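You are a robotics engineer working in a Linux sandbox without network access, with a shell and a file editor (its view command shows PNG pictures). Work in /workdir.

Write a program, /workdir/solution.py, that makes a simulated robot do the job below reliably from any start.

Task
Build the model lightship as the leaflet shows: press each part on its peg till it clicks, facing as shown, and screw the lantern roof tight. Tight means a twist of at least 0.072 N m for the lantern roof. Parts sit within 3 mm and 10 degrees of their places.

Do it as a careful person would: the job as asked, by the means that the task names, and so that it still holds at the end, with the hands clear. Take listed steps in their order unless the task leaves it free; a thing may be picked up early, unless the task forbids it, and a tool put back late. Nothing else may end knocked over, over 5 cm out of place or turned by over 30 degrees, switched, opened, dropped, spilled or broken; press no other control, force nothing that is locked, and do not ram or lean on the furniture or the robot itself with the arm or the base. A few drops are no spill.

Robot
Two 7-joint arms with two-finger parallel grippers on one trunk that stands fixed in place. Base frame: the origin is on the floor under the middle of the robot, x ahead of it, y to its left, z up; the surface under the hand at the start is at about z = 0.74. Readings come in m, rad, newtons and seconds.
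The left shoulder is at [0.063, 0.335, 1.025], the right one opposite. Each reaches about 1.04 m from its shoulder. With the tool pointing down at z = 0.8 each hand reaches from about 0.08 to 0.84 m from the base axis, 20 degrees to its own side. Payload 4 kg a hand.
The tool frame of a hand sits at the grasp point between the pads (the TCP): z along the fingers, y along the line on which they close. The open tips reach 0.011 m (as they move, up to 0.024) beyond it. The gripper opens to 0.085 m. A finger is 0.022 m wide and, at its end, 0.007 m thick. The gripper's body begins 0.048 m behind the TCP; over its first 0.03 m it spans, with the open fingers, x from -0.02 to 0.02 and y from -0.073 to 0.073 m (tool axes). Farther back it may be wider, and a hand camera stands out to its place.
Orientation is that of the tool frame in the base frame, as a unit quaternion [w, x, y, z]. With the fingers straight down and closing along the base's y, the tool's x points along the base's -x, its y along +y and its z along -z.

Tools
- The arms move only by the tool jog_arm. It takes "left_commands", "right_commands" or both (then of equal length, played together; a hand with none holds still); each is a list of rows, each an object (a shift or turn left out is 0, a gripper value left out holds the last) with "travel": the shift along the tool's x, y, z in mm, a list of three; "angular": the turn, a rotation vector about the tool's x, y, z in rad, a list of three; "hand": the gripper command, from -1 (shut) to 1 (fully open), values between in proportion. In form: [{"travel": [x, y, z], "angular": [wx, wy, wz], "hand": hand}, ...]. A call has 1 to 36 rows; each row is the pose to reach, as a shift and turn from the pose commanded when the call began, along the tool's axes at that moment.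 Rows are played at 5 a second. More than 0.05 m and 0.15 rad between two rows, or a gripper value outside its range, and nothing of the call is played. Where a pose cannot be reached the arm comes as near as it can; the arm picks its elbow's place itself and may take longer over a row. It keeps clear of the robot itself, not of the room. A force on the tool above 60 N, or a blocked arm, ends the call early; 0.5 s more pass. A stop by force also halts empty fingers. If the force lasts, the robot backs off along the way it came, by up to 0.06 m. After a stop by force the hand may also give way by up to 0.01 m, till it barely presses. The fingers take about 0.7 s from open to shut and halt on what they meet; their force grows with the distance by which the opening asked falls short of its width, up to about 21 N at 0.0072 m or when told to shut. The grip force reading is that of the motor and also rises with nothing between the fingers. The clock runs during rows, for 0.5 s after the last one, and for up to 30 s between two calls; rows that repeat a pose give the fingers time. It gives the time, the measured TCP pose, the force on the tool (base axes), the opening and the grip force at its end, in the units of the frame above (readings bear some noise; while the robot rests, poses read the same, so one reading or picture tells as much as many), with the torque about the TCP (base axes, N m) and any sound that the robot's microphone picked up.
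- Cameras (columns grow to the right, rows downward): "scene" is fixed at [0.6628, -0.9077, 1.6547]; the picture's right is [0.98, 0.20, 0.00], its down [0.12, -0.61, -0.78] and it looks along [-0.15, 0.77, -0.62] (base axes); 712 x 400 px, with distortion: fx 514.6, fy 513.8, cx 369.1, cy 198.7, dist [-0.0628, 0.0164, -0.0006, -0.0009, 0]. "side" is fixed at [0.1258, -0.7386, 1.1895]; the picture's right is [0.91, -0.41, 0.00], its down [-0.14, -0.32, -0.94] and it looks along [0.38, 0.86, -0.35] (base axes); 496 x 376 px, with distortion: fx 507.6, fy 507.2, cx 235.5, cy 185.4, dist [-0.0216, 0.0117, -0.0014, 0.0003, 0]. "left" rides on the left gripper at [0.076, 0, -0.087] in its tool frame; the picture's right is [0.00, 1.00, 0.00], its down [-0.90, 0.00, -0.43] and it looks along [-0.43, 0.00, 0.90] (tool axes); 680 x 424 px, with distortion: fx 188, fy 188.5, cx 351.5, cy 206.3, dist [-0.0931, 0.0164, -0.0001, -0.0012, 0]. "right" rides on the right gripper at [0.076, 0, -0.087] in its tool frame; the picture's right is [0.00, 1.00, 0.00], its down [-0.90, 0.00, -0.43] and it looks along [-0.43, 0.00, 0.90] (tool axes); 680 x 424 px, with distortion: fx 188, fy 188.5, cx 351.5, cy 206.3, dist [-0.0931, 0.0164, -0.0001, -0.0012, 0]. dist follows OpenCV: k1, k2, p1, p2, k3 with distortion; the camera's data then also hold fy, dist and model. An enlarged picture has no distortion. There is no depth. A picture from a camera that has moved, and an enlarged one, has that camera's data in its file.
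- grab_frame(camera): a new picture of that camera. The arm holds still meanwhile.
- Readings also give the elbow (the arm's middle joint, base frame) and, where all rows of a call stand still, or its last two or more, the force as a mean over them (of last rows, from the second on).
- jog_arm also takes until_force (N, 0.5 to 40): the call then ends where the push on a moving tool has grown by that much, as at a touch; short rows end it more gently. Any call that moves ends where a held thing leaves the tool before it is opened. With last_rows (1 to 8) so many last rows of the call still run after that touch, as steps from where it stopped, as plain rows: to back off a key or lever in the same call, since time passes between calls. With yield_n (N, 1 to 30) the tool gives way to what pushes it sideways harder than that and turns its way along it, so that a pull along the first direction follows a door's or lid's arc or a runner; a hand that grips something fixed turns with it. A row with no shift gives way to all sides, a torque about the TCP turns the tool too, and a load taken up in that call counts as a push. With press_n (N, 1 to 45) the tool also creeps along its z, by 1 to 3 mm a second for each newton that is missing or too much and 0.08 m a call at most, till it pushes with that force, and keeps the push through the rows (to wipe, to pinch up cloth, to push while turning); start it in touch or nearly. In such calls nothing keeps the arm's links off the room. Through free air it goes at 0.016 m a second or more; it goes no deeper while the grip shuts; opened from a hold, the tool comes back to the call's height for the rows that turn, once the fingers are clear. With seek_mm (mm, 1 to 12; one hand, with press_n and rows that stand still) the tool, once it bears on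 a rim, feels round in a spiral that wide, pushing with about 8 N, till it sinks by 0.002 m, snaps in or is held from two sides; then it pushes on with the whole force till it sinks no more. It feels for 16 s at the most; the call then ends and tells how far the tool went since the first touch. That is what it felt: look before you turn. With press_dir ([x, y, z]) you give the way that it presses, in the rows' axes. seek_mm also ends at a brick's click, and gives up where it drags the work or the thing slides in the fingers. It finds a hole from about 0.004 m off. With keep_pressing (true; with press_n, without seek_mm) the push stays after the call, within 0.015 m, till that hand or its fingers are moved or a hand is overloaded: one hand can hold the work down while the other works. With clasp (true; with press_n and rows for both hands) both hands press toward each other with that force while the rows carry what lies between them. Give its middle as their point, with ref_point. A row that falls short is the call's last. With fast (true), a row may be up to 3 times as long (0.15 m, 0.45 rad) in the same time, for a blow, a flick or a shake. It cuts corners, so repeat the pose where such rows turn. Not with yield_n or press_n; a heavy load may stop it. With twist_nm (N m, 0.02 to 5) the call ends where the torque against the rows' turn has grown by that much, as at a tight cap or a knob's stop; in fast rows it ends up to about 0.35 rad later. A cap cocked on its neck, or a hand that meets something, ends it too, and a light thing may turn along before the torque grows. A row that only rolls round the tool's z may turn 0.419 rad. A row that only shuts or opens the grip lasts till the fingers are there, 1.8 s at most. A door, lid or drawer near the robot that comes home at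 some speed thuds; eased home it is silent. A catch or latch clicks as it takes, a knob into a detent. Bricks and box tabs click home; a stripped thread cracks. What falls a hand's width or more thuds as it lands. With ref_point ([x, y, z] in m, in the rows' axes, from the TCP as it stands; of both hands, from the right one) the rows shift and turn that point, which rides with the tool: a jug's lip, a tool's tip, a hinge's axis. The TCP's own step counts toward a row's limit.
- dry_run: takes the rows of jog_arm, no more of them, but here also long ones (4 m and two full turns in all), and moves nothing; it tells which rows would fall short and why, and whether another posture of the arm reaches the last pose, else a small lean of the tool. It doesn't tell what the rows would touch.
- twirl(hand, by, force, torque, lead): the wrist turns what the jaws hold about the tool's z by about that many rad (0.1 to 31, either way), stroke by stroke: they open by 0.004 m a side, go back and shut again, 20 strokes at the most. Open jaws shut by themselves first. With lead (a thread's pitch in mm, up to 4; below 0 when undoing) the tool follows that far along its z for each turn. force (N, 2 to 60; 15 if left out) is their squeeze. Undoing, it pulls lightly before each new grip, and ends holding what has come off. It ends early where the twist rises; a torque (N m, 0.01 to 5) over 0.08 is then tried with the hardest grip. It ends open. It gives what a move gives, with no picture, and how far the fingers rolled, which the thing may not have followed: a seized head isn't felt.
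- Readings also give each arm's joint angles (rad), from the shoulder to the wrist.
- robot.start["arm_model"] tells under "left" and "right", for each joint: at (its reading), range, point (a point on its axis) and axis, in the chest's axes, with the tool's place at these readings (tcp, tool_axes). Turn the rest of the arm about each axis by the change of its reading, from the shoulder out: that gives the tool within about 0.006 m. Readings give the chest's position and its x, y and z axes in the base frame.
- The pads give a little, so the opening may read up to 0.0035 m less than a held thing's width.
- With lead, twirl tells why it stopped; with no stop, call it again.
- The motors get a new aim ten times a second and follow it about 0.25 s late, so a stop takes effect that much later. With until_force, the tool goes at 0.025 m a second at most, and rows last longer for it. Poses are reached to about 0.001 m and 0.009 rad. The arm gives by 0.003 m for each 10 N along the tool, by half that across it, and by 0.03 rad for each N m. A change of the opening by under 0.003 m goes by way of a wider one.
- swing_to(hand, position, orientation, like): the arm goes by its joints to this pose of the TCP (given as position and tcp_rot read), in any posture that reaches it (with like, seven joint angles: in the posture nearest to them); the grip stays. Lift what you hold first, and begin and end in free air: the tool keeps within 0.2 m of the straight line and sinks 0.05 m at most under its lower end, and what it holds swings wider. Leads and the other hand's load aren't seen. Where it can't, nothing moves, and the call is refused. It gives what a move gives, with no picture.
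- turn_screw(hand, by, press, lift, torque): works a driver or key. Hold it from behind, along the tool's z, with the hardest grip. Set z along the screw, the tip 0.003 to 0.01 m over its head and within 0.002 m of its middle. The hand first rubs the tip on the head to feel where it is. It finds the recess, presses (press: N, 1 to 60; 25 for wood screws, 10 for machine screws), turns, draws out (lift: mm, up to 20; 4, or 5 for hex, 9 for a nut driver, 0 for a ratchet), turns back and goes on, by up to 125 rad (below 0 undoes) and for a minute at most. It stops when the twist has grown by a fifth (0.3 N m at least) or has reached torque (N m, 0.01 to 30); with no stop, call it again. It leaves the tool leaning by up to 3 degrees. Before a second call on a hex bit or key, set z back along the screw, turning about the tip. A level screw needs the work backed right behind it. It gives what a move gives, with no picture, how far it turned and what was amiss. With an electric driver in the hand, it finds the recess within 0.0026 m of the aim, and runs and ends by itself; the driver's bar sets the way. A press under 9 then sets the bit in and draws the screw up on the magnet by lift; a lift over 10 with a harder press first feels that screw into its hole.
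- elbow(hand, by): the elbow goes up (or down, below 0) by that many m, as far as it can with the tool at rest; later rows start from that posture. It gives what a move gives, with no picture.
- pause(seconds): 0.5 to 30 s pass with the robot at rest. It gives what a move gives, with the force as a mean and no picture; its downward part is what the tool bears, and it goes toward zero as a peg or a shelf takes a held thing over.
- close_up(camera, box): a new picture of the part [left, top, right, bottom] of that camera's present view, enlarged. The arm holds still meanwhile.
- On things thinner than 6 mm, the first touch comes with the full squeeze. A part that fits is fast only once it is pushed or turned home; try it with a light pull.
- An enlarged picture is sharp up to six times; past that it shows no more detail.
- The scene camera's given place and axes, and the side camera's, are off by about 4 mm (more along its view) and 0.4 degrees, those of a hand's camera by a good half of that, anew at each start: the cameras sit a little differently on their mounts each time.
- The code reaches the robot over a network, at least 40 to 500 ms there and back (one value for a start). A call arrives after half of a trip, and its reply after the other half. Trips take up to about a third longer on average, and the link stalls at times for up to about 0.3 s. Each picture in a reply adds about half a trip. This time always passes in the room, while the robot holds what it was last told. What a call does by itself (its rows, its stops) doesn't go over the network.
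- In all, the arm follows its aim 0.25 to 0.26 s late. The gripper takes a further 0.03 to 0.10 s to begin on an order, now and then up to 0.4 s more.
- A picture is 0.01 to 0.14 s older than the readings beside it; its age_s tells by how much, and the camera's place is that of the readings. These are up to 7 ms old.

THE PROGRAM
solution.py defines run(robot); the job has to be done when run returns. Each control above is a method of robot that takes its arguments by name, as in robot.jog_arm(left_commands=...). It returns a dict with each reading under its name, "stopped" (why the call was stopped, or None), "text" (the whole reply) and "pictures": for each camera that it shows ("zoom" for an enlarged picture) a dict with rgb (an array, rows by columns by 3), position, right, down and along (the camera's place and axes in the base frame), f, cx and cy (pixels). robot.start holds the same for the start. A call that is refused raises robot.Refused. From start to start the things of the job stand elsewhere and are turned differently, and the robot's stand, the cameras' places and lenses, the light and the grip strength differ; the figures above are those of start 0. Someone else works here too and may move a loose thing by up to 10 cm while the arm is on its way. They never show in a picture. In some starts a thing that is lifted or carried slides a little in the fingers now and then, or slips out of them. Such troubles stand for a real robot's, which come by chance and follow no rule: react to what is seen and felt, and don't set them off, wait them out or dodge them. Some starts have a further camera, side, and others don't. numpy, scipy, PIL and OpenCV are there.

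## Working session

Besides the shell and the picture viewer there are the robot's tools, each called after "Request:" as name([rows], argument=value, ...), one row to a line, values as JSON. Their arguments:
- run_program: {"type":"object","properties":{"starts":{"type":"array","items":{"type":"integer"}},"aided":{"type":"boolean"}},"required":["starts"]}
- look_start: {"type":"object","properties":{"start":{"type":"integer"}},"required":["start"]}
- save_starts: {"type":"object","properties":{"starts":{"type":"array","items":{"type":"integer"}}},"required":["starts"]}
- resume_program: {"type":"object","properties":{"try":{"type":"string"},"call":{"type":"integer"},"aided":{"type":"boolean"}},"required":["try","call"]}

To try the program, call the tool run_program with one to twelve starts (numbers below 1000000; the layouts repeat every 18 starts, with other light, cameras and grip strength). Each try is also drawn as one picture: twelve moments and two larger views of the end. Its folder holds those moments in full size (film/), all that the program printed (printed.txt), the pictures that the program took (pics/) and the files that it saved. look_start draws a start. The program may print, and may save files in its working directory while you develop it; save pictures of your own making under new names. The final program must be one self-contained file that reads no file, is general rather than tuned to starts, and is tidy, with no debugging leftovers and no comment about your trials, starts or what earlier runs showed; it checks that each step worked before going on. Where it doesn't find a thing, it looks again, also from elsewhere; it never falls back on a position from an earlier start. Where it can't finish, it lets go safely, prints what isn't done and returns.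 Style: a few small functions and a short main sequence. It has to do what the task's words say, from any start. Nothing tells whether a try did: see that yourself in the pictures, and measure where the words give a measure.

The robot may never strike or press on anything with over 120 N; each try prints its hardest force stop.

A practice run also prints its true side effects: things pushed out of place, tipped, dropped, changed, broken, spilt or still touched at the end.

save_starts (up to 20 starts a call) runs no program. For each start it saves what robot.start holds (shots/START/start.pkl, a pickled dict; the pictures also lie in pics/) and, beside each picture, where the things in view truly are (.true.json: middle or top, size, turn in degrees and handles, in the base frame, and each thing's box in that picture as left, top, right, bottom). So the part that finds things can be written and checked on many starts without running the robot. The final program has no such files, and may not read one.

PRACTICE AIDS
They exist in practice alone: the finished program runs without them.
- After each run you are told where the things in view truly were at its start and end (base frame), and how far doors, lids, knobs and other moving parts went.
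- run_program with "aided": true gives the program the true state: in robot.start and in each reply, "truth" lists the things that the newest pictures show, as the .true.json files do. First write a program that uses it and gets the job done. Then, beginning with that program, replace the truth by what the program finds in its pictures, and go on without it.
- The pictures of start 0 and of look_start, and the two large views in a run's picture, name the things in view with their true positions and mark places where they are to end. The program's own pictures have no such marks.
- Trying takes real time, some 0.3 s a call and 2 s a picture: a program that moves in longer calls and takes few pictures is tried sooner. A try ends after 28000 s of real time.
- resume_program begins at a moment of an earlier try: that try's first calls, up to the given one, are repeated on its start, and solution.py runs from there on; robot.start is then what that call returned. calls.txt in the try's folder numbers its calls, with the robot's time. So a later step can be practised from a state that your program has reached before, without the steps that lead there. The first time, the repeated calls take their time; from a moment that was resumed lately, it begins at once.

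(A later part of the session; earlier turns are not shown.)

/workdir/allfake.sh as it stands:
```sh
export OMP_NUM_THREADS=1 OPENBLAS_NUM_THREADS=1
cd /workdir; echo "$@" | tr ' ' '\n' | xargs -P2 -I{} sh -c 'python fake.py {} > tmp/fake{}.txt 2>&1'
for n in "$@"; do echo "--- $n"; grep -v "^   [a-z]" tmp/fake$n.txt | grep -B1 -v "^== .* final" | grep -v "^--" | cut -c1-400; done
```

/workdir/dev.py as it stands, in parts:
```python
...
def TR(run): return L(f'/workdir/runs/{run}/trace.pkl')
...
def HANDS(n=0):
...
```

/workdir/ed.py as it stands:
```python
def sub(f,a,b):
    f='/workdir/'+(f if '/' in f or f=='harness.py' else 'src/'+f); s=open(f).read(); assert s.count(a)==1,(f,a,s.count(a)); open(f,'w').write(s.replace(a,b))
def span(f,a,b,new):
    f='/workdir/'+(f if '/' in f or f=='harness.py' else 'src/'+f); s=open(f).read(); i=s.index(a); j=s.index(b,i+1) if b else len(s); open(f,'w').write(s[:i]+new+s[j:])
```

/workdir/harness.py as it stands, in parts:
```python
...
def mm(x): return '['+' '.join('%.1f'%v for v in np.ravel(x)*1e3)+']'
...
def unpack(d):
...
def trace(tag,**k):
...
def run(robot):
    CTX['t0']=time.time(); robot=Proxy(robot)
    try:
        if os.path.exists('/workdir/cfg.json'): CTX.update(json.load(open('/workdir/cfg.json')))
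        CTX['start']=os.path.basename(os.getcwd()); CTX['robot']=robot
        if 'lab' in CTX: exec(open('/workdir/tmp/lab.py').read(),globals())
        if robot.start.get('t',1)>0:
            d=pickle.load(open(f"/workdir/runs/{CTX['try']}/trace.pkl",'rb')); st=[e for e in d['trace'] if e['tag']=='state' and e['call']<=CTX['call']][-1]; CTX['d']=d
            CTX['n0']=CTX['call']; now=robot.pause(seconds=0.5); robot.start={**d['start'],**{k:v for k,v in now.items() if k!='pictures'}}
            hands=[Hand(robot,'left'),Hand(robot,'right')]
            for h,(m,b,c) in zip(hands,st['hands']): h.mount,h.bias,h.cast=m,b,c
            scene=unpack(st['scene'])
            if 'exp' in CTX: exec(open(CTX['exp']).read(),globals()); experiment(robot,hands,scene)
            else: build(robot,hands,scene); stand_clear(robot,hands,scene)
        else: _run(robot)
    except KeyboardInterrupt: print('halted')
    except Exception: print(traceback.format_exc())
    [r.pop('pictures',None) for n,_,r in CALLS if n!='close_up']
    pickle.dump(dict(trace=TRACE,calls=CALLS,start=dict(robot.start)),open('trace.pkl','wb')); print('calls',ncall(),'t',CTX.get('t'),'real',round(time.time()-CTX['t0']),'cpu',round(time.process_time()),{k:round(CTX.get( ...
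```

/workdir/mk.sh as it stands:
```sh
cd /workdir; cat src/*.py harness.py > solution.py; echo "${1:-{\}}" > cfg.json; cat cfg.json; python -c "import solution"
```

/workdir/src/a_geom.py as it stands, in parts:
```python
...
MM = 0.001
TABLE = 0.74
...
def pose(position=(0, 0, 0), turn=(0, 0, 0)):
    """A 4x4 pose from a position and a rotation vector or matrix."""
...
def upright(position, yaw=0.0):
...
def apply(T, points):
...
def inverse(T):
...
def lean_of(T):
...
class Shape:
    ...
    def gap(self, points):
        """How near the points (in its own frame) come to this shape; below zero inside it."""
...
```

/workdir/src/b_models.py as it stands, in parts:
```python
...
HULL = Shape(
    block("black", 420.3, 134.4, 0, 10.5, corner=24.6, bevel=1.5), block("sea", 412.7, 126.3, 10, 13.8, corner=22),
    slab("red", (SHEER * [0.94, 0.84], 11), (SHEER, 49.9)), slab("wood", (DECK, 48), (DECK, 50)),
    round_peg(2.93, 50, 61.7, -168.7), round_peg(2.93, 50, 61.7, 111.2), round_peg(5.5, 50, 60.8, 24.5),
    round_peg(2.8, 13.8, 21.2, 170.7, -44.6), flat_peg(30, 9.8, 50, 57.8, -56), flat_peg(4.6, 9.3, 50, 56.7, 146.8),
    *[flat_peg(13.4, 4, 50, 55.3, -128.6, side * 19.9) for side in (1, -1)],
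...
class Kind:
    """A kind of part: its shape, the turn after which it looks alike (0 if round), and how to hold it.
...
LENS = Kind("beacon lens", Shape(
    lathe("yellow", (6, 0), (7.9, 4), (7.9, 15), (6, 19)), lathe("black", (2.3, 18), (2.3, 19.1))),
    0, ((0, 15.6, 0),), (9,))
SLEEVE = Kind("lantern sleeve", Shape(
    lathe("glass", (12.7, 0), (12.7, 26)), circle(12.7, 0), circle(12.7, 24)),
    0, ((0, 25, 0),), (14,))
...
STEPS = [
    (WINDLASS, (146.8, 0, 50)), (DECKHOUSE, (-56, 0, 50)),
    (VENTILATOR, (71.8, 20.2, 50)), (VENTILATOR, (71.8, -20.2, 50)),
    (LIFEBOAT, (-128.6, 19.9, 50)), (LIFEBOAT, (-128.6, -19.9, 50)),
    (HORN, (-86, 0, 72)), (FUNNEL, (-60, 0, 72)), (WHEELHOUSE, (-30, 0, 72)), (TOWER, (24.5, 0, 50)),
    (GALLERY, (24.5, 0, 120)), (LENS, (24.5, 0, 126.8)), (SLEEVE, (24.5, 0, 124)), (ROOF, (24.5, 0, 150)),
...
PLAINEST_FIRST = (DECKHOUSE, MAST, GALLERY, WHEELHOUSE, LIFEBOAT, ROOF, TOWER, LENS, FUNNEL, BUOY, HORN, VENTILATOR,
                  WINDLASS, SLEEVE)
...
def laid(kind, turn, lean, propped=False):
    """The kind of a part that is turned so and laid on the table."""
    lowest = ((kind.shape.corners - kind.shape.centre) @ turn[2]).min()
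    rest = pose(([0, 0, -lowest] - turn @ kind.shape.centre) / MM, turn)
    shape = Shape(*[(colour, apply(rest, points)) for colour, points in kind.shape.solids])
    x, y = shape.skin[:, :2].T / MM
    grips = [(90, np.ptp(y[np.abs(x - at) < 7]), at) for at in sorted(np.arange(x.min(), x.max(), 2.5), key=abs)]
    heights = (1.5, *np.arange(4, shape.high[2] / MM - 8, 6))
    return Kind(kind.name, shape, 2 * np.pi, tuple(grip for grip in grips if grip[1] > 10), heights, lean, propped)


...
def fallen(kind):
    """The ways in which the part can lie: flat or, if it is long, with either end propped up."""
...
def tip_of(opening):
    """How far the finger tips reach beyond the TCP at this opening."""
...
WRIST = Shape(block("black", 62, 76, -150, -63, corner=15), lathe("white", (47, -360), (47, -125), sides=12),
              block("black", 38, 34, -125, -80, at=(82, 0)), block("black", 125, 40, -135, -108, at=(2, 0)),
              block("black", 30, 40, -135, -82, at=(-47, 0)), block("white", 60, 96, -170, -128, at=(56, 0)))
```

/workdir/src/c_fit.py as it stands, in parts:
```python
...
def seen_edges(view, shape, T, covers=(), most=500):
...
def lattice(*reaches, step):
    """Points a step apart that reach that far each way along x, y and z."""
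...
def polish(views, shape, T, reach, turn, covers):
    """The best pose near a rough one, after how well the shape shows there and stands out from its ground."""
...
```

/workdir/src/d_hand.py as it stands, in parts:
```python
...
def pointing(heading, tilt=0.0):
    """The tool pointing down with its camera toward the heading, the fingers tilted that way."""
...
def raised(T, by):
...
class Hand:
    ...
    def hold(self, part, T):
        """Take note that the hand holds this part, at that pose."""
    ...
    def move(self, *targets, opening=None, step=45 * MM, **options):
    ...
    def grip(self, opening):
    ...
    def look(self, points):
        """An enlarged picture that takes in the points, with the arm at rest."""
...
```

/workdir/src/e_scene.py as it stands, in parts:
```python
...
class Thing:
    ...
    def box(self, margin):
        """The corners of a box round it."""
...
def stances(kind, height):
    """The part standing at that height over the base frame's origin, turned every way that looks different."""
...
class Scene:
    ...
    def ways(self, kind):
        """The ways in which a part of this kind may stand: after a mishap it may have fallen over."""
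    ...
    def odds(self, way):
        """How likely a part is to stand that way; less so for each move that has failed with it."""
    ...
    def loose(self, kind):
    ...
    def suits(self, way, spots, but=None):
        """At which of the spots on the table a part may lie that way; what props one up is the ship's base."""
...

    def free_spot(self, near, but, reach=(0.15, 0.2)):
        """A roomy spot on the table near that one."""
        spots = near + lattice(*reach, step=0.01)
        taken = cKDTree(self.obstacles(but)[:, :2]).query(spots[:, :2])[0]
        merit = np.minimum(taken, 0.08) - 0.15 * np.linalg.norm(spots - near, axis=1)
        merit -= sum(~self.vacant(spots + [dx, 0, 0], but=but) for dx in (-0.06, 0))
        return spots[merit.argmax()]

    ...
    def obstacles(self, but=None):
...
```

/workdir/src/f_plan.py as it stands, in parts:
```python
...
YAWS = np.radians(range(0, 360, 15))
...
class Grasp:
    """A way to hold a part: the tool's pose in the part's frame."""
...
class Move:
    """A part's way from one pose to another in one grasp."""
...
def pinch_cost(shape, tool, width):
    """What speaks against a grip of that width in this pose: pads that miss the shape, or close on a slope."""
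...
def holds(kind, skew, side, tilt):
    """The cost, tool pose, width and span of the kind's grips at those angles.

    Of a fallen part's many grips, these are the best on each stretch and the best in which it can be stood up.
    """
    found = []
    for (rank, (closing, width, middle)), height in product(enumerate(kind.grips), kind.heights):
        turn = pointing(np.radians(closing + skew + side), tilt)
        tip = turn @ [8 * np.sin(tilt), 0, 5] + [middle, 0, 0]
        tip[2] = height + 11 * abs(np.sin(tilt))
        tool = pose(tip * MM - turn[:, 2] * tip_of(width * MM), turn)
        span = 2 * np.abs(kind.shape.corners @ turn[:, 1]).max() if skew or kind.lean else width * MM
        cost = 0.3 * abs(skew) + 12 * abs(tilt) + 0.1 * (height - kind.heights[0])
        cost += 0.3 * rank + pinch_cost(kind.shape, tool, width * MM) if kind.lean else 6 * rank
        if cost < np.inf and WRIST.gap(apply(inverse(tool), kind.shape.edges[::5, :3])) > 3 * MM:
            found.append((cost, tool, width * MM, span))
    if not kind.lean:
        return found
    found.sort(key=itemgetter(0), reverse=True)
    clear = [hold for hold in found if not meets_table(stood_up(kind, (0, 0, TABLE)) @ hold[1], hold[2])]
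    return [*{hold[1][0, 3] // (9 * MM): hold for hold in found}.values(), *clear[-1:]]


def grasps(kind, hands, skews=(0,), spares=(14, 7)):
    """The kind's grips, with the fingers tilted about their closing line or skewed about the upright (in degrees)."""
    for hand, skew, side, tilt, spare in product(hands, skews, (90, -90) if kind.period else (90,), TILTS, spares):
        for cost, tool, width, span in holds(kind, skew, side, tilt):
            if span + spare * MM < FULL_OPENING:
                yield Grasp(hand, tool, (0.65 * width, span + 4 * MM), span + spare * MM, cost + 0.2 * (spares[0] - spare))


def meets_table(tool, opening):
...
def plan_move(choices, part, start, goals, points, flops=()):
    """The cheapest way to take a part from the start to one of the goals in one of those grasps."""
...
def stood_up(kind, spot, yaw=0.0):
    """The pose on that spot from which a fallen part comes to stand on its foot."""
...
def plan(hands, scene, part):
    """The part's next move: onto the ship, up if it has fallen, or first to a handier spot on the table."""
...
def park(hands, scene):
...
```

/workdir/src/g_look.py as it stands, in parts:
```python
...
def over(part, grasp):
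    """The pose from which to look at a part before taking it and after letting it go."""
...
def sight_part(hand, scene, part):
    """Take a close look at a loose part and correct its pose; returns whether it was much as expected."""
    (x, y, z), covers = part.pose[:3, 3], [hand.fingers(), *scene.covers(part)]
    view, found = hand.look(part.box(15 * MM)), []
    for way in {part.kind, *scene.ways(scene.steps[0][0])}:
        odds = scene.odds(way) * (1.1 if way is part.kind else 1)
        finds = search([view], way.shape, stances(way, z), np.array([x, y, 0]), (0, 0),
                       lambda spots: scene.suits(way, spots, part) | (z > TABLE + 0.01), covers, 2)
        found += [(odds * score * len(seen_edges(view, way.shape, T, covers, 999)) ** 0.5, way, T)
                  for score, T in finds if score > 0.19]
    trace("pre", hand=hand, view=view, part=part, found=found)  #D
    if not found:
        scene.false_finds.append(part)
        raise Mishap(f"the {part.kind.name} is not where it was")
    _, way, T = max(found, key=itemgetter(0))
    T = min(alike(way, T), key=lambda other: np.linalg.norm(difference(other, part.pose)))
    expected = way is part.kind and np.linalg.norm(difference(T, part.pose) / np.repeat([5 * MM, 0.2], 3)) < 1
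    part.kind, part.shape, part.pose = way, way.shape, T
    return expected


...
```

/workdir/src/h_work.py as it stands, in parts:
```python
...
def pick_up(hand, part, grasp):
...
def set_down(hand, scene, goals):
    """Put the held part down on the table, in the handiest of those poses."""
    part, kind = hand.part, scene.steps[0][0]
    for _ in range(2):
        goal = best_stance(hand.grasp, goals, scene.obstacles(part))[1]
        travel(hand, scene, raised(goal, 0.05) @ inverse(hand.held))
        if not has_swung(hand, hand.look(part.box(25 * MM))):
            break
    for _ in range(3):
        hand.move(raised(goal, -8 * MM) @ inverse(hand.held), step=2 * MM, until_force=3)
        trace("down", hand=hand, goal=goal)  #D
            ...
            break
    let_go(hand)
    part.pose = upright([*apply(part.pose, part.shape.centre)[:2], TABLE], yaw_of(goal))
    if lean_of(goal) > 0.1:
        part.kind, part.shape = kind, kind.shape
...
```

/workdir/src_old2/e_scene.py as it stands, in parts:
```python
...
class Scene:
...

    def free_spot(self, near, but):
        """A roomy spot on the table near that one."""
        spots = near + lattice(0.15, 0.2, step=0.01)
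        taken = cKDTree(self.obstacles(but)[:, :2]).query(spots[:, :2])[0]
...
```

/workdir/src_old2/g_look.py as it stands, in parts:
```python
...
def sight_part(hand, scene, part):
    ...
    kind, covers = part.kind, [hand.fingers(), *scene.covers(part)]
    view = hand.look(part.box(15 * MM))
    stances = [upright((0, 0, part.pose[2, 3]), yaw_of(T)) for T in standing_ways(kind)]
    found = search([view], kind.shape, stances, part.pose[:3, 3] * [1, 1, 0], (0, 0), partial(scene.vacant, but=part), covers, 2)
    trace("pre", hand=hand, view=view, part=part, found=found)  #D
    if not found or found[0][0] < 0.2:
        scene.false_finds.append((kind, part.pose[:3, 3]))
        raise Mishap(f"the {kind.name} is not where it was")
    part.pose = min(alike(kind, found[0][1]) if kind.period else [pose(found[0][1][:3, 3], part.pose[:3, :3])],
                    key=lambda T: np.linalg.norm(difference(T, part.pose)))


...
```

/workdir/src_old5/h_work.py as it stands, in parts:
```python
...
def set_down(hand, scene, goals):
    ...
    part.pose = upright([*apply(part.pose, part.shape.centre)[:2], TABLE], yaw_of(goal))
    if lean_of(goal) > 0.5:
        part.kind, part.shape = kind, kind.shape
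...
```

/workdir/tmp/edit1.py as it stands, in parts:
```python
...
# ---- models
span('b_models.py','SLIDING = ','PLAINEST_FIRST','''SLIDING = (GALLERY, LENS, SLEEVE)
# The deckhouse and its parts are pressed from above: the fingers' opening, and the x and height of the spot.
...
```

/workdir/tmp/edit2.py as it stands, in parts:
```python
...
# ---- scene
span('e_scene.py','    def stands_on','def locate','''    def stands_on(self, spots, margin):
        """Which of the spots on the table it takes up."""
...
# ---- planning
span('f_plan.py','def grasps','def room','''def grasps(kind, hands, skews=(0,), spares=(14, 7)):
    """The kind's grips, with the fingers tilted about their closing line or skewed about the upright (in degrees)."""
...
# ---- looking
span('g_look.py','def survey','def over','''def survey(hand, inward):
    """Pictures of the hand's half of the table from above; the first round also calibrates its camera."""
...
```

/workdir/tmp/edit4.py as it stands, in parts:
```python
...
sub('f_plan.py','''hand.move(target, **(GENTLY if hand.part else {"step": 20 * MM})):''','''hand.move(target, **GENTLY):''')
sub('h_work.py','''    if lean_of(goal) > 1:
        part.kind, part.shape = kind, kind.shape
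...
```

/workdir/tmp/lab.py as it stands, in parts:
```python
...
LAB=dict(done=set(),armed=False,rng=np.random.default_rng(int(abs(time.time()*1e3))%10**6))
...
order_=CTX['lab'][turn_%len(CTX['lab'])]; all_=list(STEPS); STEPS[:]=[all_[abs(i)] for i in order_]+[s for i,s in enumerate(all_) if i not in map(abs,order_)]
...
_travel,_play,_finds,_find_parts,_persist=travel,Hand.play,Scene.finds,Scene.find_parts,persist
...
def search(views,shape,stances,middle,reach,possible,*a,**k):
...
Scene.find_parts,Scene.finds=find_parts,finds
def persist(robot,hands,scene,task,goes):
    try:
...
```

```bash
cd /workdir; export OMP_NUM_THREADS=1 OPENBLAS_NUM_THREADS=1; cp src_old5/h_work.py src/h_work.py; cat > tmp/ed1.py <<'E'
from ed import *
sub('h_work.py','if lean_of(goal) > 0.5:','if lean_of(goal) > 0.1:')
sub('e_scene.py','def free_spot(self, near, but, reach=(0.15, 0.2)):','def free_spot(self, near, but):')
sub('e_scene.py','lattice(*reach, step=0.01)','lattice(0.15, 0.2, step=0.01)')
sub('b_models.py','''    return Kind(kind.name, shape, 2 * np.pi, tuple(grip for grip in grips if grip[1] > 10), heights, lean, propped)
''','''    period = kind.period if turn[2, 2] < -0.99 else np.pi if kind in (LENS, SLEEVE) else 2 * np.pi
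    return Kind(kind.name, shape, period, tuple(grip for grip in grips if grip[1] > 10), heights, lean, propped)
''')
span('f_plan.py','''    found = []
    for (rank''','def grasps','''    found = []
    for (rank, (closing, width, middle)), height in product(enumerate(kind.grips), kind.heights):
        turn = pointing(np.radians(closing + skew + side), tilt)
        span = 2 * np.abs(kind.shape.corners @ turn[:, 1]).max() if skew or kind.lean else width * MM
        width = min(width * MM, span)
        tip = turn @ [8 * np.sin(tilt), 0, 5] + middle * upright((0, 0, 0), np.radians(skew))[:3, 0]
        tip[2] = height + 11 * abs(np.sin(tilt))
        tool = pose(tip * MM - turn[:, 2] * tip_of(width), turn)
        cost = 0.3 * abs(skew) + 12 * abs(tilt) + 0.1 * (height - kind.heights[0])
        cost += 0.3 * rank + pinch_cost(kind.shape, tool, width) if kind.lean else 6 * rank
        if cost < np.inf and WRIST.gap(apply(inverse(tool), kind.shape.edges[::5, :3])) > 3 * MM:
            found.append((middle // 5, (cost, tool, width, span)))
    if not kind.lean:
        return [hold for _, hold in found]
    found.sort(key=lambda entry: -entry[1][0])
    clear = [hold for _, hold in found if not meets_table(stood_up(kind, (0, 0, TABLE)) @ hold[1], hold[2])]
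    return [*dict(found).values(), *clear[-1:]]


''')
span('g_look.py','''    view, found = hand.look(part.box(15 * MM)), []''','''    trace("pre"''','''    view = hand.look(part.box(15 * MM))
    finds = [(1.15 * score, part.kind, T) for score, T in
             [polish([view], part.shape, part.pose, 8 * MM, 0.2, covers)] if part.kind.lean]
    for way in {part.kind, *scene.ways(scene.steps[0][0])}:
        possible = partial(scene.suits, way, but=part) if z < TABLE + 0.01 else lambda spots: spots[:, 0] > 0
        finds += [(score, way, T) for score, T in
                  search([view], way.shape, stances(way, z), np.array([x, y, 0]), (0, 0), possible, covers, 2)]
    found = [(score * scene.odds(way) * (1.1 if way is part.kind else 1)
              * len(seen_edges(view, way.shape, T, covers, 999)) ** 0.5, way, T) for score, way, T in finds if score > 0.19]
''')
E
PYTHONPATH=. python tmp/ed1.py; sed -n '/^def sight_part/,/^def sight_load/p' src/g_look.py; cat tmp/w2.py
```

```text
def sight_part(hand, scene, part):
    """Take a close look at a loose part and correct its pose; returns whether it was much as expected."""
    (x, y, z), covers = part.pose[:3, 3], [hand.fingers(), *scene.covers(part)]
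    view = hand.look(part.box(15 * MM))
    finds = [(1.15 * score, part.kind, T) for score, T in
             [polish([view], part.shape, part.pose, 8 * MM, 0.2, covers)] if part.kind.lean]
    for way in {part.kind, *scene.ways(scene.steps[0][0])}:
        possible = partial(scene.suits, way, but=part) if z < TABLE + 0.01 else lambda spots: spots[:, 0] > 0
        finds += [(score, way, T) for score, T in
                  search([view], way.shape, stances(way, z), np.array([x, y, 0]), (0, 0), possible, covers, 2)]
    found = [(score * scene.odds(way) * (1.1 if way is part.kind else 1)
              * len(seen_edges(view, way.shape, T, covers, 999)) ** 0.5, way, T) for score, way, T in finds if score > 0.19]
    trace("pre", hand=hand, view=view, part=part, found=found)  #D
    if not found:
        scene.false_finds.append(part)
        raise Mishap(f"the {part.kind.name} is not where it was")
    _, way, T = max(found, key=itemgetter(0))
    T = min(alike(way, T), key=lambda other: np.linalg.norm(difference(other, part.pose)))
    expected = way is part.kind and np.linalg.norm(difference(T, part.pose) / np.repeat([5 * MM, 0.2], 3)) < 1
    part.kind, part.shape, part.pose = way, way.shape, T
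    return expected


def sight_load(hand, view):
exec(open('dev.py').read())
hands=HANDS()[:1]
for kind in PLAINEST_FIRST:
    for i,w in enumerate(fallen(kind)):
        t0=time.time(); gs=list(grasps(w,hands)); end=stood_up(w,np.array([0,0,TABLE]))[0]; none=np.zeros((0,3))
        ok=[g for g in gs if room(end@g.tool,g.opening,none)>0 and room(pose([0,0,TABLE])@g.tool,g.opening,none)>0]
        ok.sort(key=lambda g:g.cost)
        print(kind.name,i,'h %.0f lean %.0f'%(w.shape.high[2]*1e3,np.degrees(w.lean)),len(gs),len(ok),'%.1fs'%(time.time()-t0),sorted({(round(np.degrees(np.arcsin(g.tool[0,2]))),int(np.sign(g.tool[0,0]))) for g in ok}), ['w%.0f x%.0f z%.0f'%(g.widths[0]/.65e-3,*apply(g.tool,[0,0,.02])[[0,2]]*1e3) for g in ok[:1]])
```

```bash
cd /workdir; export OMP_NUM_THREADS=1 OPENBLAS_NUM_THREADS=1; cat > tmp/ed1.py <<'E'
from ed import *
span('g_look.py','''    view = hand.look(part.box(15 * MM))
    finds''','''    found = [(score *''','''    view, finds = hand.look(part.box(15 * MM)), []
    for way in {part.kind, *scene.ways(scene.steps[0][0])}:
        finds += [(score, way, T) for score, T in search(
            [view], way.shape, stances(way, z), np.array([x, y, 0]), (0, 0),
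            lambda spots: scene.suits(way, spots, part) | (z > TABLE + 0.01), covers, 2)]
    if part.kind.lean:  # a fallen part looks much alike in several poses, so the present one gets a head start
        score, T = polish([view], part.shape, part.pose, 8 * MM, 0.2 * bool(part.kind.period), covers)
        finds.append((1.15 * score, part.kind, T))
''')
sub('f_plan.py','(90, -90) if kind.period else (90,)','(90, -90) if kind.period or kind.lean else (90,)')
sub('tmp/lab.py','def persist(robot','''_fetch=fetch_next
def fetch_next(hands,scene):
    n=len(STEPS)-len(scene.steps); a=CTX.get('tip',{}).get(str(order_[n])); kind=scene.steps[0][0]
    if a is None or n in LAB['done']: return _fetch(hands,scene)
    best=Move()
    for part in scene.loose(kind):
        spot=scene.free_spot(np.array([.38,0,TABLE]),part); turn=pose(turn=(0,np.radians(a),0)); low=apply(turn,kind.shape.corners)[:,2].min()
        goals=[upright(spot,y)@raised(turn,.004-low) for y in YAWS]
        gs=[Grasp(h,t,(.65*w,s+.004),s+.014,c) for h in hands for side in(90,-90) for tilt in np.radians(range(-56,65,8)) for c,t,w,s in holds(kind,0,side,tilt)]
        best=min(best,plan_move([g for g in gs if not meets_table(goals[0]@g.tool,g.opening)],part,part.pose,goals,scene.obstacles(part)),key=attrgetter('cost'))
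    if not best.part: print('NO TIP'); del CTX['tip'][str(order_[n])]; return False
    part,hand=best.part,best.grasp.hand; park([o for o in hands if o is not hand],scene); part.pose=best.start
    _travel(hand,scene,over(part,best.grasp),best.grasp.opening)
    if not sight_part(hand,scene,part): return False
    LAB['done'].add(n); scene.flops.append(best); pick_up(hand,part,best.grasp); _travel(hand,scene,best.goal@inverse(hand.held)); print('TIP',a,mm(best.goal[:3,3]))
    hand.grip(hand.opening+.012); hand.move(raised(hand.tool,.07),step=.015); hand.grip(0)
def persist(robot''')
E
PYTHONPATH=. python tmp/ed1.py; cat > tmp/w9.py <<'E'
exec(open('dev.py').read())
hands=HANDS()
d=TR('030_start33'); sc=unpack([e for e in d['trace'] if e['tag']=='scene'][0]['scene']); sc.ship.shape=HULL; sc.mishaps=1
sc.parts=[p for p in sc.parts if abs(p.pose[1,3]-.1)>.09 or p.pose[0,3]<.35]
print(sc.ship.pose[:3,3])
def show(name,m,t0):
    g=m.grasp; print(name,'%.0fs'%(time.time()-t0),*([] if g is None else ['cost %.1f'%m.cost,g.hand.side,'up' if lean_of(m.goal)>.1 else 'final' if m.final else 'relay','tilt %.0f'%np.degrees(np.pi-lean_of(g.tool)),'skew %.0f'%np.degrees(np.arcsin(g.tool[0,1])),'tip',(apply(g.tool,[0,0,.024])*1e3).round(),round(g.opening*1e3)]),flush=True)
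names=sys.argv[1].split(',')
for kind in PLAINEST_FIRST:
    if not any(n in kind.name for n in names): continue
    for i,w in enumerate(fallen(kind)):
        if w.propped or i>2: continue
        sc.steps=[s for s in STEPS if s[0] is kind]
        for where,yaw in(('free',.3),('along',np.pi/2),('across',0)):
            T=upright((0,.1,TABLE),yaw); T[0,3]=.41 if where=='free' else sc.ship.pose[0,3]-.068-apply(T,w.shape.corners)[:,0].max()
            p=Thing(w.shape,T,w); sc.parts.append(p); t0=time.time(); show(f'{kind.name} {i} {where}',plan(hands,sc,p),t0); sc.parts.pop()
E
(timeout 560 python tmp/w9.py gallery,lifeboat,lens,sleeve,roof > tmp/o1.txt 2>&1 &  timeout 560 python tmp/w9.py windlass,buoy,funnel,ventilator,wheel > tmp/o2.txt 2>&1; wait); cat tmp/o1.txt tmp/o2.txt
```

```text
[0.556 0.114 0.74 ]
railed gallery 0 free 6s cost 14.0 left up tilt 40 skew -0 tip [-1. -0.  7.] 60
railed gallery 0 along 9s cost 18.0 right up tilt 56 skew 0 tip [-2.  0. 10.] 60
railed gallery 0 across 9s cost 18.0 right up tilt 56 skew 0 tip [-2.  0. 10.] 60
lifeboat 0 free 2s cost 8.9 left up tilt 24 skew 0 tip [-4. -0.  7.] 59
lifeboat 0 along 36s cost 38.8 left relay tilt 0 skew -90 tip [-0. -1.  2.] 31
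lifeboat 0 across 29s cost 27.6 left relay tilt 16 skew 0 tip [-2. -0.  4.] 59
lifeboat 1 free 3s cost 17.0 left up tilt 24 skew 0 tip [-3. -0.  7.] 59
lifeboat 1 along 48s cost 46.9 left relay tilt 0 skew -90 tip [-0. -0.  3.] 30
lifeboat 1 across 3s cost 23.2 right up tilt 32 skew 0 tip [0. 0. 6.] 59
lifeboat 2 free 2s cost 18.3 left up tilt 24 skew 0 tip [1. 0. 4.] 59
lifeboat 2 along 34s cost 47.8 left relay tilt 0 skew -90 tip [-0.  1.  2.] 32
lifeboat 2 across 20s cost 33.8 left relay tilt 0 skew 0 tip [-6. -0.  0.] 59
lantern roof 0 free 17s cost 16.3 left relay tilt 0 skew 0 tip [ 0. -0.  2.] 43
lantern roof 0 along 57s cost 45.0 left relay tilt 0 skew -90 tip [0. 5. 2.] 44
lantern roof 0 across 15s cost 17.6 left relay tilt 0 skew 0 tip [-7. -0.  2.] 43
lantern roof 1 free 5s cost 7.4 left up tilt 24 skew 0 tip [-5.  0.  6.] 44
lantern roof 1 along 23s cost 9.7 left up tilt 16 skew 0 tip [ 9.  0. 13.] 44
lantern roof 1 across 23s cost 9.7 left up tilt 16 skew 0 tip [ 9.  0. 13.] 44
beacon lens 0 free 1s cost 12.6 left up tilt 24 skew 0 tip [ 1. -0.  7.] 30
beacon lens 0 along 69s cost 47.9 left relay tilt 0 skew 90 tip [-0. -7.  3.] 33
beacon lens 0 across 1s cost 18.7 right up tilt 32 skew 0 tip [-0. -0.  8.] 30
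lantern sleeve 0 free 4s cost 7.1 left up tilt 16 skew -0 tip [-4. -0.  5.] 39
lantern sleeve 0 along 111s cost 40.6 left relay tilt 0 skew 90 tip [ -0. -10.   2.] 40
lantern sleeve 0 across 6s cost 8.9 left up tilt 16 skew 0 tip [9. 0. 5.] 39
[0.556 0.114 0.74 ]
wheelhouse 0 free 5s cost 7.3 left up tilt 16 skew -0 tip [-3. -0.  8.] 40
wheelhouse 0 along 132s cost 40.0 left relay tilt 0 skew -90 tip [0. 6. 5.] 48
wheelhouse 0 across 8s cost 8.7 left up tilt 16 skew 0 tip [7. 0. 8.] 40
wheelhouse 1 free 4s cost 6.9 left up tilt 16 skew -0 tip [-3. -0.  5.] 48
wheelhouse 1 along 66s cost 33.0 left relay tilt 8 skew 60 tip [-0.  1. 18.] 51
wheelhouse 1 across 3s cost 12.7 left up tilt 16 skew -0 tip [-6. -0.  5.] 48
wheelhouse 2 free 3s cost 4.8 left up tilt 8 skew 0 tip [-2.  0.  4.] 40
wheelhouse 2 along 2s cost 12.4 left up tilt 0 skew 0 tip [10.  0. 23.] 33
wheelhouse 2 across 4s cost 8.3 left up tilt 0 skew 0 tip [10.  0. 23.] 40
funnel 0 free 4s cost 16.7 left up tilt 32 skew 0 tip [13.  0.  8.] 33
funnel 0 along 90s cost 44.5 left relay tilt 0 skew -90 tip [ 0. 11.  2.] 57
funnel 0 across 28s cost 15.1 left relay tilt 0 skew 0 tip [-1. -0.  2.] 33
funnel 1 free 5s cost 7.2 left up tilt 16 skew -0 tip [-3. -0.  8.] 33
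funnel 1 along 21s cost 10.0 left up tilt 16 skew 0 tip [ 5.  0. 26.] 33
funnel 1 across 21s cost 10.0 left up tilt 16 skew 0 tip [ 5.  0. 26.] 33
buoy 0 free 12s cost 17.2 left relay tilt 0 skew 0 tip [-0. -0.  2.] 32
buoy 0 along 49s cost 48.1 left relay tilt 0 skew -90 tip [0. 7. 2.] 56
buoy 0 across 10s cost 17.2 left relay tilt 0 skew 0 tip [-0. -0.  2.] 32
ventilator 0 free 18s cost 16.1 left relay tilt 0 skew 0 tip [-0. -0.  3.] 30
ventilator 0 along 63s cost 46.3 left relay tilt 0 skew -90 tip [ 0. 12.  3.] 50
```

```bash
cd /workdir; export OMP_NUM_THREADS=1 OPENBLAS_NUM_THREADS=1; cat > tmp/ed1.py <<'E'
from ed import *
sub('f_plan.py','''        cost += 0.3 * rank + pinch_cost(kind.shape, tool, width) if kind.lean else 6 * rank
''','''        cost += 0.3 * rank + 0.1 * tip[1] ** 2 + pinch_cost(kind.shape, tool, width) if kind.lean else 6 * rank
''')
E
PYTHONPATH=. python tmp/ed1.py; bash mk.sh '{}'; timeout 500 bash allfake.sh 3 7 | tail -8;  rm -f tmp/labturn; bash mk.sh '{"halt":3,"cap":2500,"edge":[11,12,13,2,14],"tip":{"10":105,"4":110},"lab":[[-9,10,11,12,13],[4,-5,2,-3,14]]}'
```

```text
{}
== 8 wheelhouse call 253 t 424.1 real 7 left final cost 13.8 tilt 24.0 w [34.0 48.0] head 151.0 -91.0 at [647.0 428.0]
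no clear way 4.4
no clear way 4.6
== 15 mast call 440 t 742.1 real 14 left final cost 4.7 tilt 8.0 w [12.0 26.0] head -45.0 -16.0 at [543.4 -238.3]
      strain left 1.07 [ 0.54 -0.24  0.96]
      strain left 1.07 [ 0.54 -0.24  0.96]
== 16 mast call 467 t 789.7 real 15 right final cost 0.1 tilt 0.0 w [12.0 26.0] head 15.0 29.0 at [607.5 -238.3]
calls 497 t 849.4 real 16 cpu 16 {'jog_arm': 0, 'close_up': 0, 'pause': 0, 'twirl': 0, 'swing_to': 0, 'elbow': 0} max elbow y 0.3745539072457384
{"halt":3,"cap":2500,"edge":[11,12,13,2,14],"tip":{"10":105,"4":110},"lab":[[-9,10,11,12,13],[4,-5,2,-3,14]]}
```

Request:
run_program(starts=[36,37], aided=true)

```text
start 36: the program ran to its end; ended at 929 s after 506 calls; force stops 0; side effects: none; picture: runs/032_start36/film.png
truly, at the start (base frame, m): lightship hull middle [0.554, 0.11, 0.771], turned -88.0 degrees; railed gallery middle [0.716, -0.142, 0.746], turned -119.0 degrees; beacon lens middle [0.488, -0.234, 0.749], turned -159.0 degrees; lantern sleeve middle [0.403, 0.023, 0.753], turned -96.0 degrees; deckhouse middle [0.414, 0.181, 0.755], turned -28.0 degrees; windlass middle [0.548, 0.436, 0.75], turned -2.0 degrees; lifeboat middle [0.332, -0.018, 0.747], turned 72.0 degrees; lifeboat middle [0.361, 0.369, 0.747], turned 50.0 degrees; ventilator middle [0.298, 0.302, 0.757], turned -33.0 degrees; ventilator middle [0.381, -0.02, 0.757], turned -178.0 degrees; wheelhouse middle [0.394, -0.075, 0.751], turned -42.0 degrees; ship funnel middle [0.438, 0.379, 0.761], turned -124.0 degrees; fog horn middle [0.494, 0.464, 0.757], turned -177.0 degrees; light tower middle [0.412, 0.26, 0.793], turned -27.0 degrees; lantern roof middle [0.297, 0.114, 0.752], turned 37.0 degrees; mast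 middle [0.493, -0.19, 0.8], turned -90.0 degrees
truly, at the end (base frame, m): lightship hull middle [0.554, 0.11, 0.771], turned -88.0 degrees; railed gallery middle [0.716, -0.142, 0.746], turned -119.0 degrees; beacon lens middle [0.488, -0.234, 0.749], turned -159.0 degrees; lantern sleeve middle [0.403, 0.023, 0.753], turned -96.0 degrees; deckhouse middle [0.414, 0.181, 0.755], turned -28.0 degrees; windlass middle [0.548, 0.436, 0.75], turned -2.0 degrees; lifeboat middle [0.568, 0.239, 0.798], turned -88.0 degrees; lifeboat middle [0.528, 0.237, 0.798], turned -88.0 degrees; ventilator middle [0.577, 0.039, 0.807], turned -86.0 degrees; ventilator middle [0.537, 0.037, 0.807], turned -86.0 degrees; wheelhouse middle [0.394, -0.075, 0.751], turned -42.0 degrees; ship funnel middle [0.438, 0.379, 0.761], turned -124.0 degrees; fog horn middle [0.494, 0.464, 0.757], turned -177.0 degrees; light tower middle [0.412, 0.26, 0.793], turned -27.0 degrees; lantern roof middle [0.297, 0.114, 0.752], turned 37.0 degrees; mast middle [0.493, -0.19, 0.8], turned -90.0 degrees
5 TILT 90
   ! 377 elbow  {'left hand out of reach, approached as far as the arm can': 'row 1'}
   down None [-0.4 -0.2 -1.2] F [0.5, 0.4, -0.5]  snap
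== 3 ventilator call 386 t 717.5 real 1012 left final cost 0.7 tilt 0.0 w [13.6 27.6] head -60.0 2.5 at [326.0 -16.4]
   pre 4.8 1.9(way 3) 1.9(way 4) d [-0.8 1.3] 95.7 vs true [-0.6 0.7 -0.2] 0.7
== 3 ventilator call 392 t 728.2 real 1027 right final cost 2.0 tilt 0.0 w [13.6 27.6] head 35.7 2.5 at [325.2 -15.1]
   pre 5.4 1.9(way 4) 1.8(way 0) d [-0.4 -1.2] -0.4 vs true [-1.1 -0.5 -0.2] 0.4
   grip [13.1] off [-0.0 -0.3 0.4] F [0.0, 0.3, 0.4]
   load d [0.0 -0.4 0.0] [0.0 -0.1 -49.6] like 0.40 open [13.1] vs true [-0.8 0.1 -0.2] -3.5
   load d [-0.1 0.1 0.0] [-0.1 -0.0 26.3] like 0.39 open [13.1] vs true [-1.4 0.2 -0.7] -2.0
   ship d [-0.7 -0.3] like 0.54 peg [0.2 0.7 -0.0] sup 0.19
   above (0, 0) [-0.4 -0.2 8.8] F [-0.2, 0.0, 0.7]  
   push 6 [-0.1 -0.1 2.0] F [-1.4, 0.0, 0.6] free 
   push 10 [-0.5 0.0 -0.1] F [-3.4, -0.6, 0.0]  snap
   after like 0.44 dz [0.0] 0.49 vs true [-1.4 0.4 -0.3] -1.5
== 4 buoy call 421 t 782.6 real 1107 right final cost 0.3 tilt 0.0 w [18.0 32.0] head 30.0 32.5 at [408.4 -196.8]
   pre 5.8 2.6(way 0) d [0.2 -0.3] -0.0
   grip [17.4] off [-0.1 1.0 0.5] F [-0.9, -0.5, 0.2]
   load d [-0.3 0.8 0.0] [-0.0 -0.1 0.0] like 0.54 open [17.4]
   ! 434 elbow  {'right hand out of reach, approached as far as the arm can': 'row 1'}
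PLANT [478.3 28.8 740.0] 95.4 37.1
the buoy slipped out of the fingers
   located 0.61
   TRUE []
   finds 0.53 buoy [466.9 36.0 740.0] 0.15 ('buoy', 0) [465.2 33.2 740.0]
   finds 0.30 lantern sleeve [402.4 22.9 740.0] 0.14 ('lantern sleeve', 0) [401.3 23.7 740.0]
   scene ship [552.9 110.5] -87.6 wall 0.526 missing [] fallen [] t 867.9 real 1234
== 4 buoy call 481 t 867.9 real 1234 right final cost 0.9 tilt 0.0 w [18.0 32.0] head 0.0 32.4 at [466.9 36.0]
   pre 3.7 2.5(way 0) d [-0.3 -0.4] 0.0
   grip [17.5] off [1.3 0.3 -0.6] F [0.0, 0.5, -0.4]
   load d [0.1 0.3 0.0] [0.0 -0.1 0.0] like 0.35 open [17.5]
   load d [-0.0 0.0 -0.0] [0.0 0.0 -0.0] like 0.43 open [17.5]
   ship d [-0.7 0.3] like 0.52 peg [-1.0 -1.6 0.0] sup 0.37
   above (0, 0) [-0.1 0.4 9.3] F [0.1, -0.1, 0.1]  
   push 6 [-0.1 0.0 2.7] F [1.0, -0.4, -0.1] free 
   push 10 [-0.0 -0.2 0.1] F [-0.4, 0.6, -0.4]  snap
   after like 0.31 dz [1.2] 0.36
halted
calls 506 t 928.6 real 1295 cpu 227 {'jog_arm': 828, 'close_up': 137, 'pause': 49, 'twirl': 0, 'swing_to': 46, 'elbow': 11} max elbow y 0.4019

start 37: the program ran to its end; ended at 1084 s after 547 calls; force stops 0; side effects: none; picture: runs/032_start37/film.png
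truly, at the start (base frame, m): lightship hull middle [0.506, 0.009, 0.771], turned -91.0 degrees; railed gallery middle [0.387, 0.014, 0.746], turned -141.0 degrees; beacon lens middle [0.353, -0.069, 0.749], turned -125.0 degrees; lantern sleeve middle [0.371, -0.23, 0.753], turned 70.0 degrees; deckhouse middle [0.641, 0.393, 0.755], turned 129.0 degrees; windlass middle [0.577, 0.295, 0.75], turned 60.0 degrees; lifeboat middle [0.302, 0.401, 0.747], turned 4.0 degrees; lifeboat middle [0.322, 0.205, 0.747], turned 165.0 degrees; ventilator middle [0.455, 0.257, 0.757], turned 59.0 degrees; ventilator middle [0.299, -0.032, 0.757], turned 87.0 degrees; wheelhouse middle [0.467, 0.315, 0.751], turned 54.0 degrees; ship funnel middle [0.399, 0.157, 0.761], turned -141.0 degrees; fog horn middle [0.351, 0.256, 0.757], turned -52.0 degrees; light tower middle [0.35, 0.077, 0.793], turned 88.0 degrees; lantern roof middle [0.608, -0.197, 0.752], turned -1.0 degrees; mast middle [0.443, -0.24, 0.8], turned -90.0 degrees
truly, at the end (base frame, m): lightship hull middle [0.506, 0.009, 0.771], turned -91.0 degrees; railed gallery middle [0.506, -0.016, 0.866], turned -161.0 degrees; beacon lens middle [0.506, -0.016, 0.877], turned -32.0 degrees; lantern sleeve middle [0.506, -0.016, 0.877], turned -112.0 degrees; deckhouse middle [0.641, 0.393, 0.755], turned 129.0 degrees; windlass middle [0.577, 0.295, 0.75], turned 60.0 degrees; lifeboat middle [0.302, 0.401, 0.747], turned 4.0 degrees; lifeboat middle [0.322, 0.205, 0.747], turned 165.0 degrees; ventilator middle [0.455, 0.257, 0.757], turned 59.0 degrees; ventilator middle [0.299, -0.032, 0.757], turned 87.0 degrees; wheelhouse middle [0.467, 0.315, 0.751], turned 54.0 degrees; ship funnel middle [0.399, 0.157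, 0.761], turned -141.0 degrees; fog horn middle [0.351, 0.256, 0.757], turned -52.0 degrees; light tower middle [0.506, -0.016, 0.844], turned 102.0 degrees; lantern roof middle [0.506, -0.016, 0.902], turned 105.0 degrees; mast middle [0.443, -0.24, 0.8], turned -90.0 degrees
roof', 1) [384.2 25.3 740.0] 0.41 lantern roof [384.8 21.7 740.0] 0.10 ('lantern roof', 0) [373.5 25.9 740.0]
   scene ship [506.0 9.1] -91.0 wall 0.478 missing [] fallen [(('lantern roof', 0), '[383.3 22.0 740.0]')] t 790.5 real 1088
== 4 lantern roof call 452 t 790.5 real 1111 left RELAY cost 19.9 tilt 0.0 w [29.5 43.5] head -110.9 -60.0 at [383.3 22.0]
   pre 9.1(way 0) 7.9(way 0) 2.4 1.9(way 1) d [-0.1 0.4] 0.2 vs true [1.2 4.6 4.4] -153.7 TILT 129
   grip [29.6] off [-0.6 0.1 -0.6] F [-0.7, 0.3, 0.4]
   load d [-0.1 -0.3 -0.0] [0.0 0.1 -11.2] like 0.71 open [29.6] vs true [1.0 4.8 4.4] -155.3 TILT 129
   down None [-0.4 0.1 0.3] F [-0.5, 0.2, -0.2]  
== 4 lantern roof call 476 t 865.6 real 1184 right RELAY cost 15.5 tilt 40.0 w [29.5 43.5] head -60.0 120.0 at [359.9 30.4]
   pre 8.1(way 0) 7.1(way 0) 3.0(way 1) 2.8 d [0.1 0.7] -2.6 vs true [-3.1 4.3 4.4] -161.6 TILT 128
   grip [29.1] off [0.0 -0.0 -0.1] F [0.1, 0.2, 0.0]
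   load d [-0.7 -0.2 0.0] [0.0 0.0 -35.9] like 0.69 open [29.1] vs true [-2.6 4.8 4.4] -166.7 TILT 128
   ! 494 elbow  {'right hand out of reach, approached as far as the arm can': 'row 1'}
   down None [-0.0 0.5 -1.4] F [-0.5, 0.1, 2.2]  
== 4 lantern roof call 503 t 925.3 real 1262 left final cost 0.1 tilt 0.0 w [29.6 43.6] head -45.0 -31.0 at [365.9 18.8]
   pre 8.1 5.2(way 1) 5.0(way 0) d [5.5 -9.8] 0.0 vs true [-0.7 1.0 -0.0]
== 4 lantern roof call 514 t 945.7 real 1281 right final cost 0.3 tilt 0.0 w [29.6 43.6] head 45.0 29.0 at [371.3 9.0]
   pre 8.1 5.4(way 1) 5.3(way 0) d [-0.3 -0.4] 0.0 vs true [-0.9 0.6 -0.0]
   grip [28.7] off [0.5 0.3 0.5] F [-1.0, -0.8, 0.8]
   load d [-0.3 -0.1 -0.0] [-0.0 -0.0 -0.0] like 0.66 open [28.7] vs true [-1.1 0.3 -0.0]
   load d [0.1 0.1 -0.0] [-0.1 -0.1 0.0] like 0.57 open [28.7] vs true [-1.3 -0.3 -0.1]
   ship d [-0.2 -0.4] like 0.48 peg [-0.6 0.0 -0.0] sup 0.26
   above (0, 0) [-0.5 -0.2 8.9] F [-0.4, -0.8, 0.6]  
   push 6 [-0.1 0.1 1.9] F [0.2, 0.4, -1.9] free 
   plumb tilt 0.2 strain 0.60 [0.532, 0.674, -0.14, 1.346, 0.093, 1.124, -0.054]
   twirl z [169.6] M [-0.04, 0.01, 0.03] {'stopped': None, 'fingers rolled': 15.882, 'strokes': 6}
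   twirl z [169.7] M [0.0, 0.0, 0.02] {'stopped': 'the twist at the wrist rose to the torque asked for', 'fingers rolled': 2.496, 'strokes': 3}
   after like 0.68 dz [0.6] 0.70 vs true [-1.6 -0.1 -0.0]
halted
calls 547 t 1084.2 real 1478 cpu 186 {'jog_arm': 892, 'close_up': 155, 'pause': 57, 'twirl': 137, 'swing_to': 49, 'elbow': 6} max elbow y 0.3584
```

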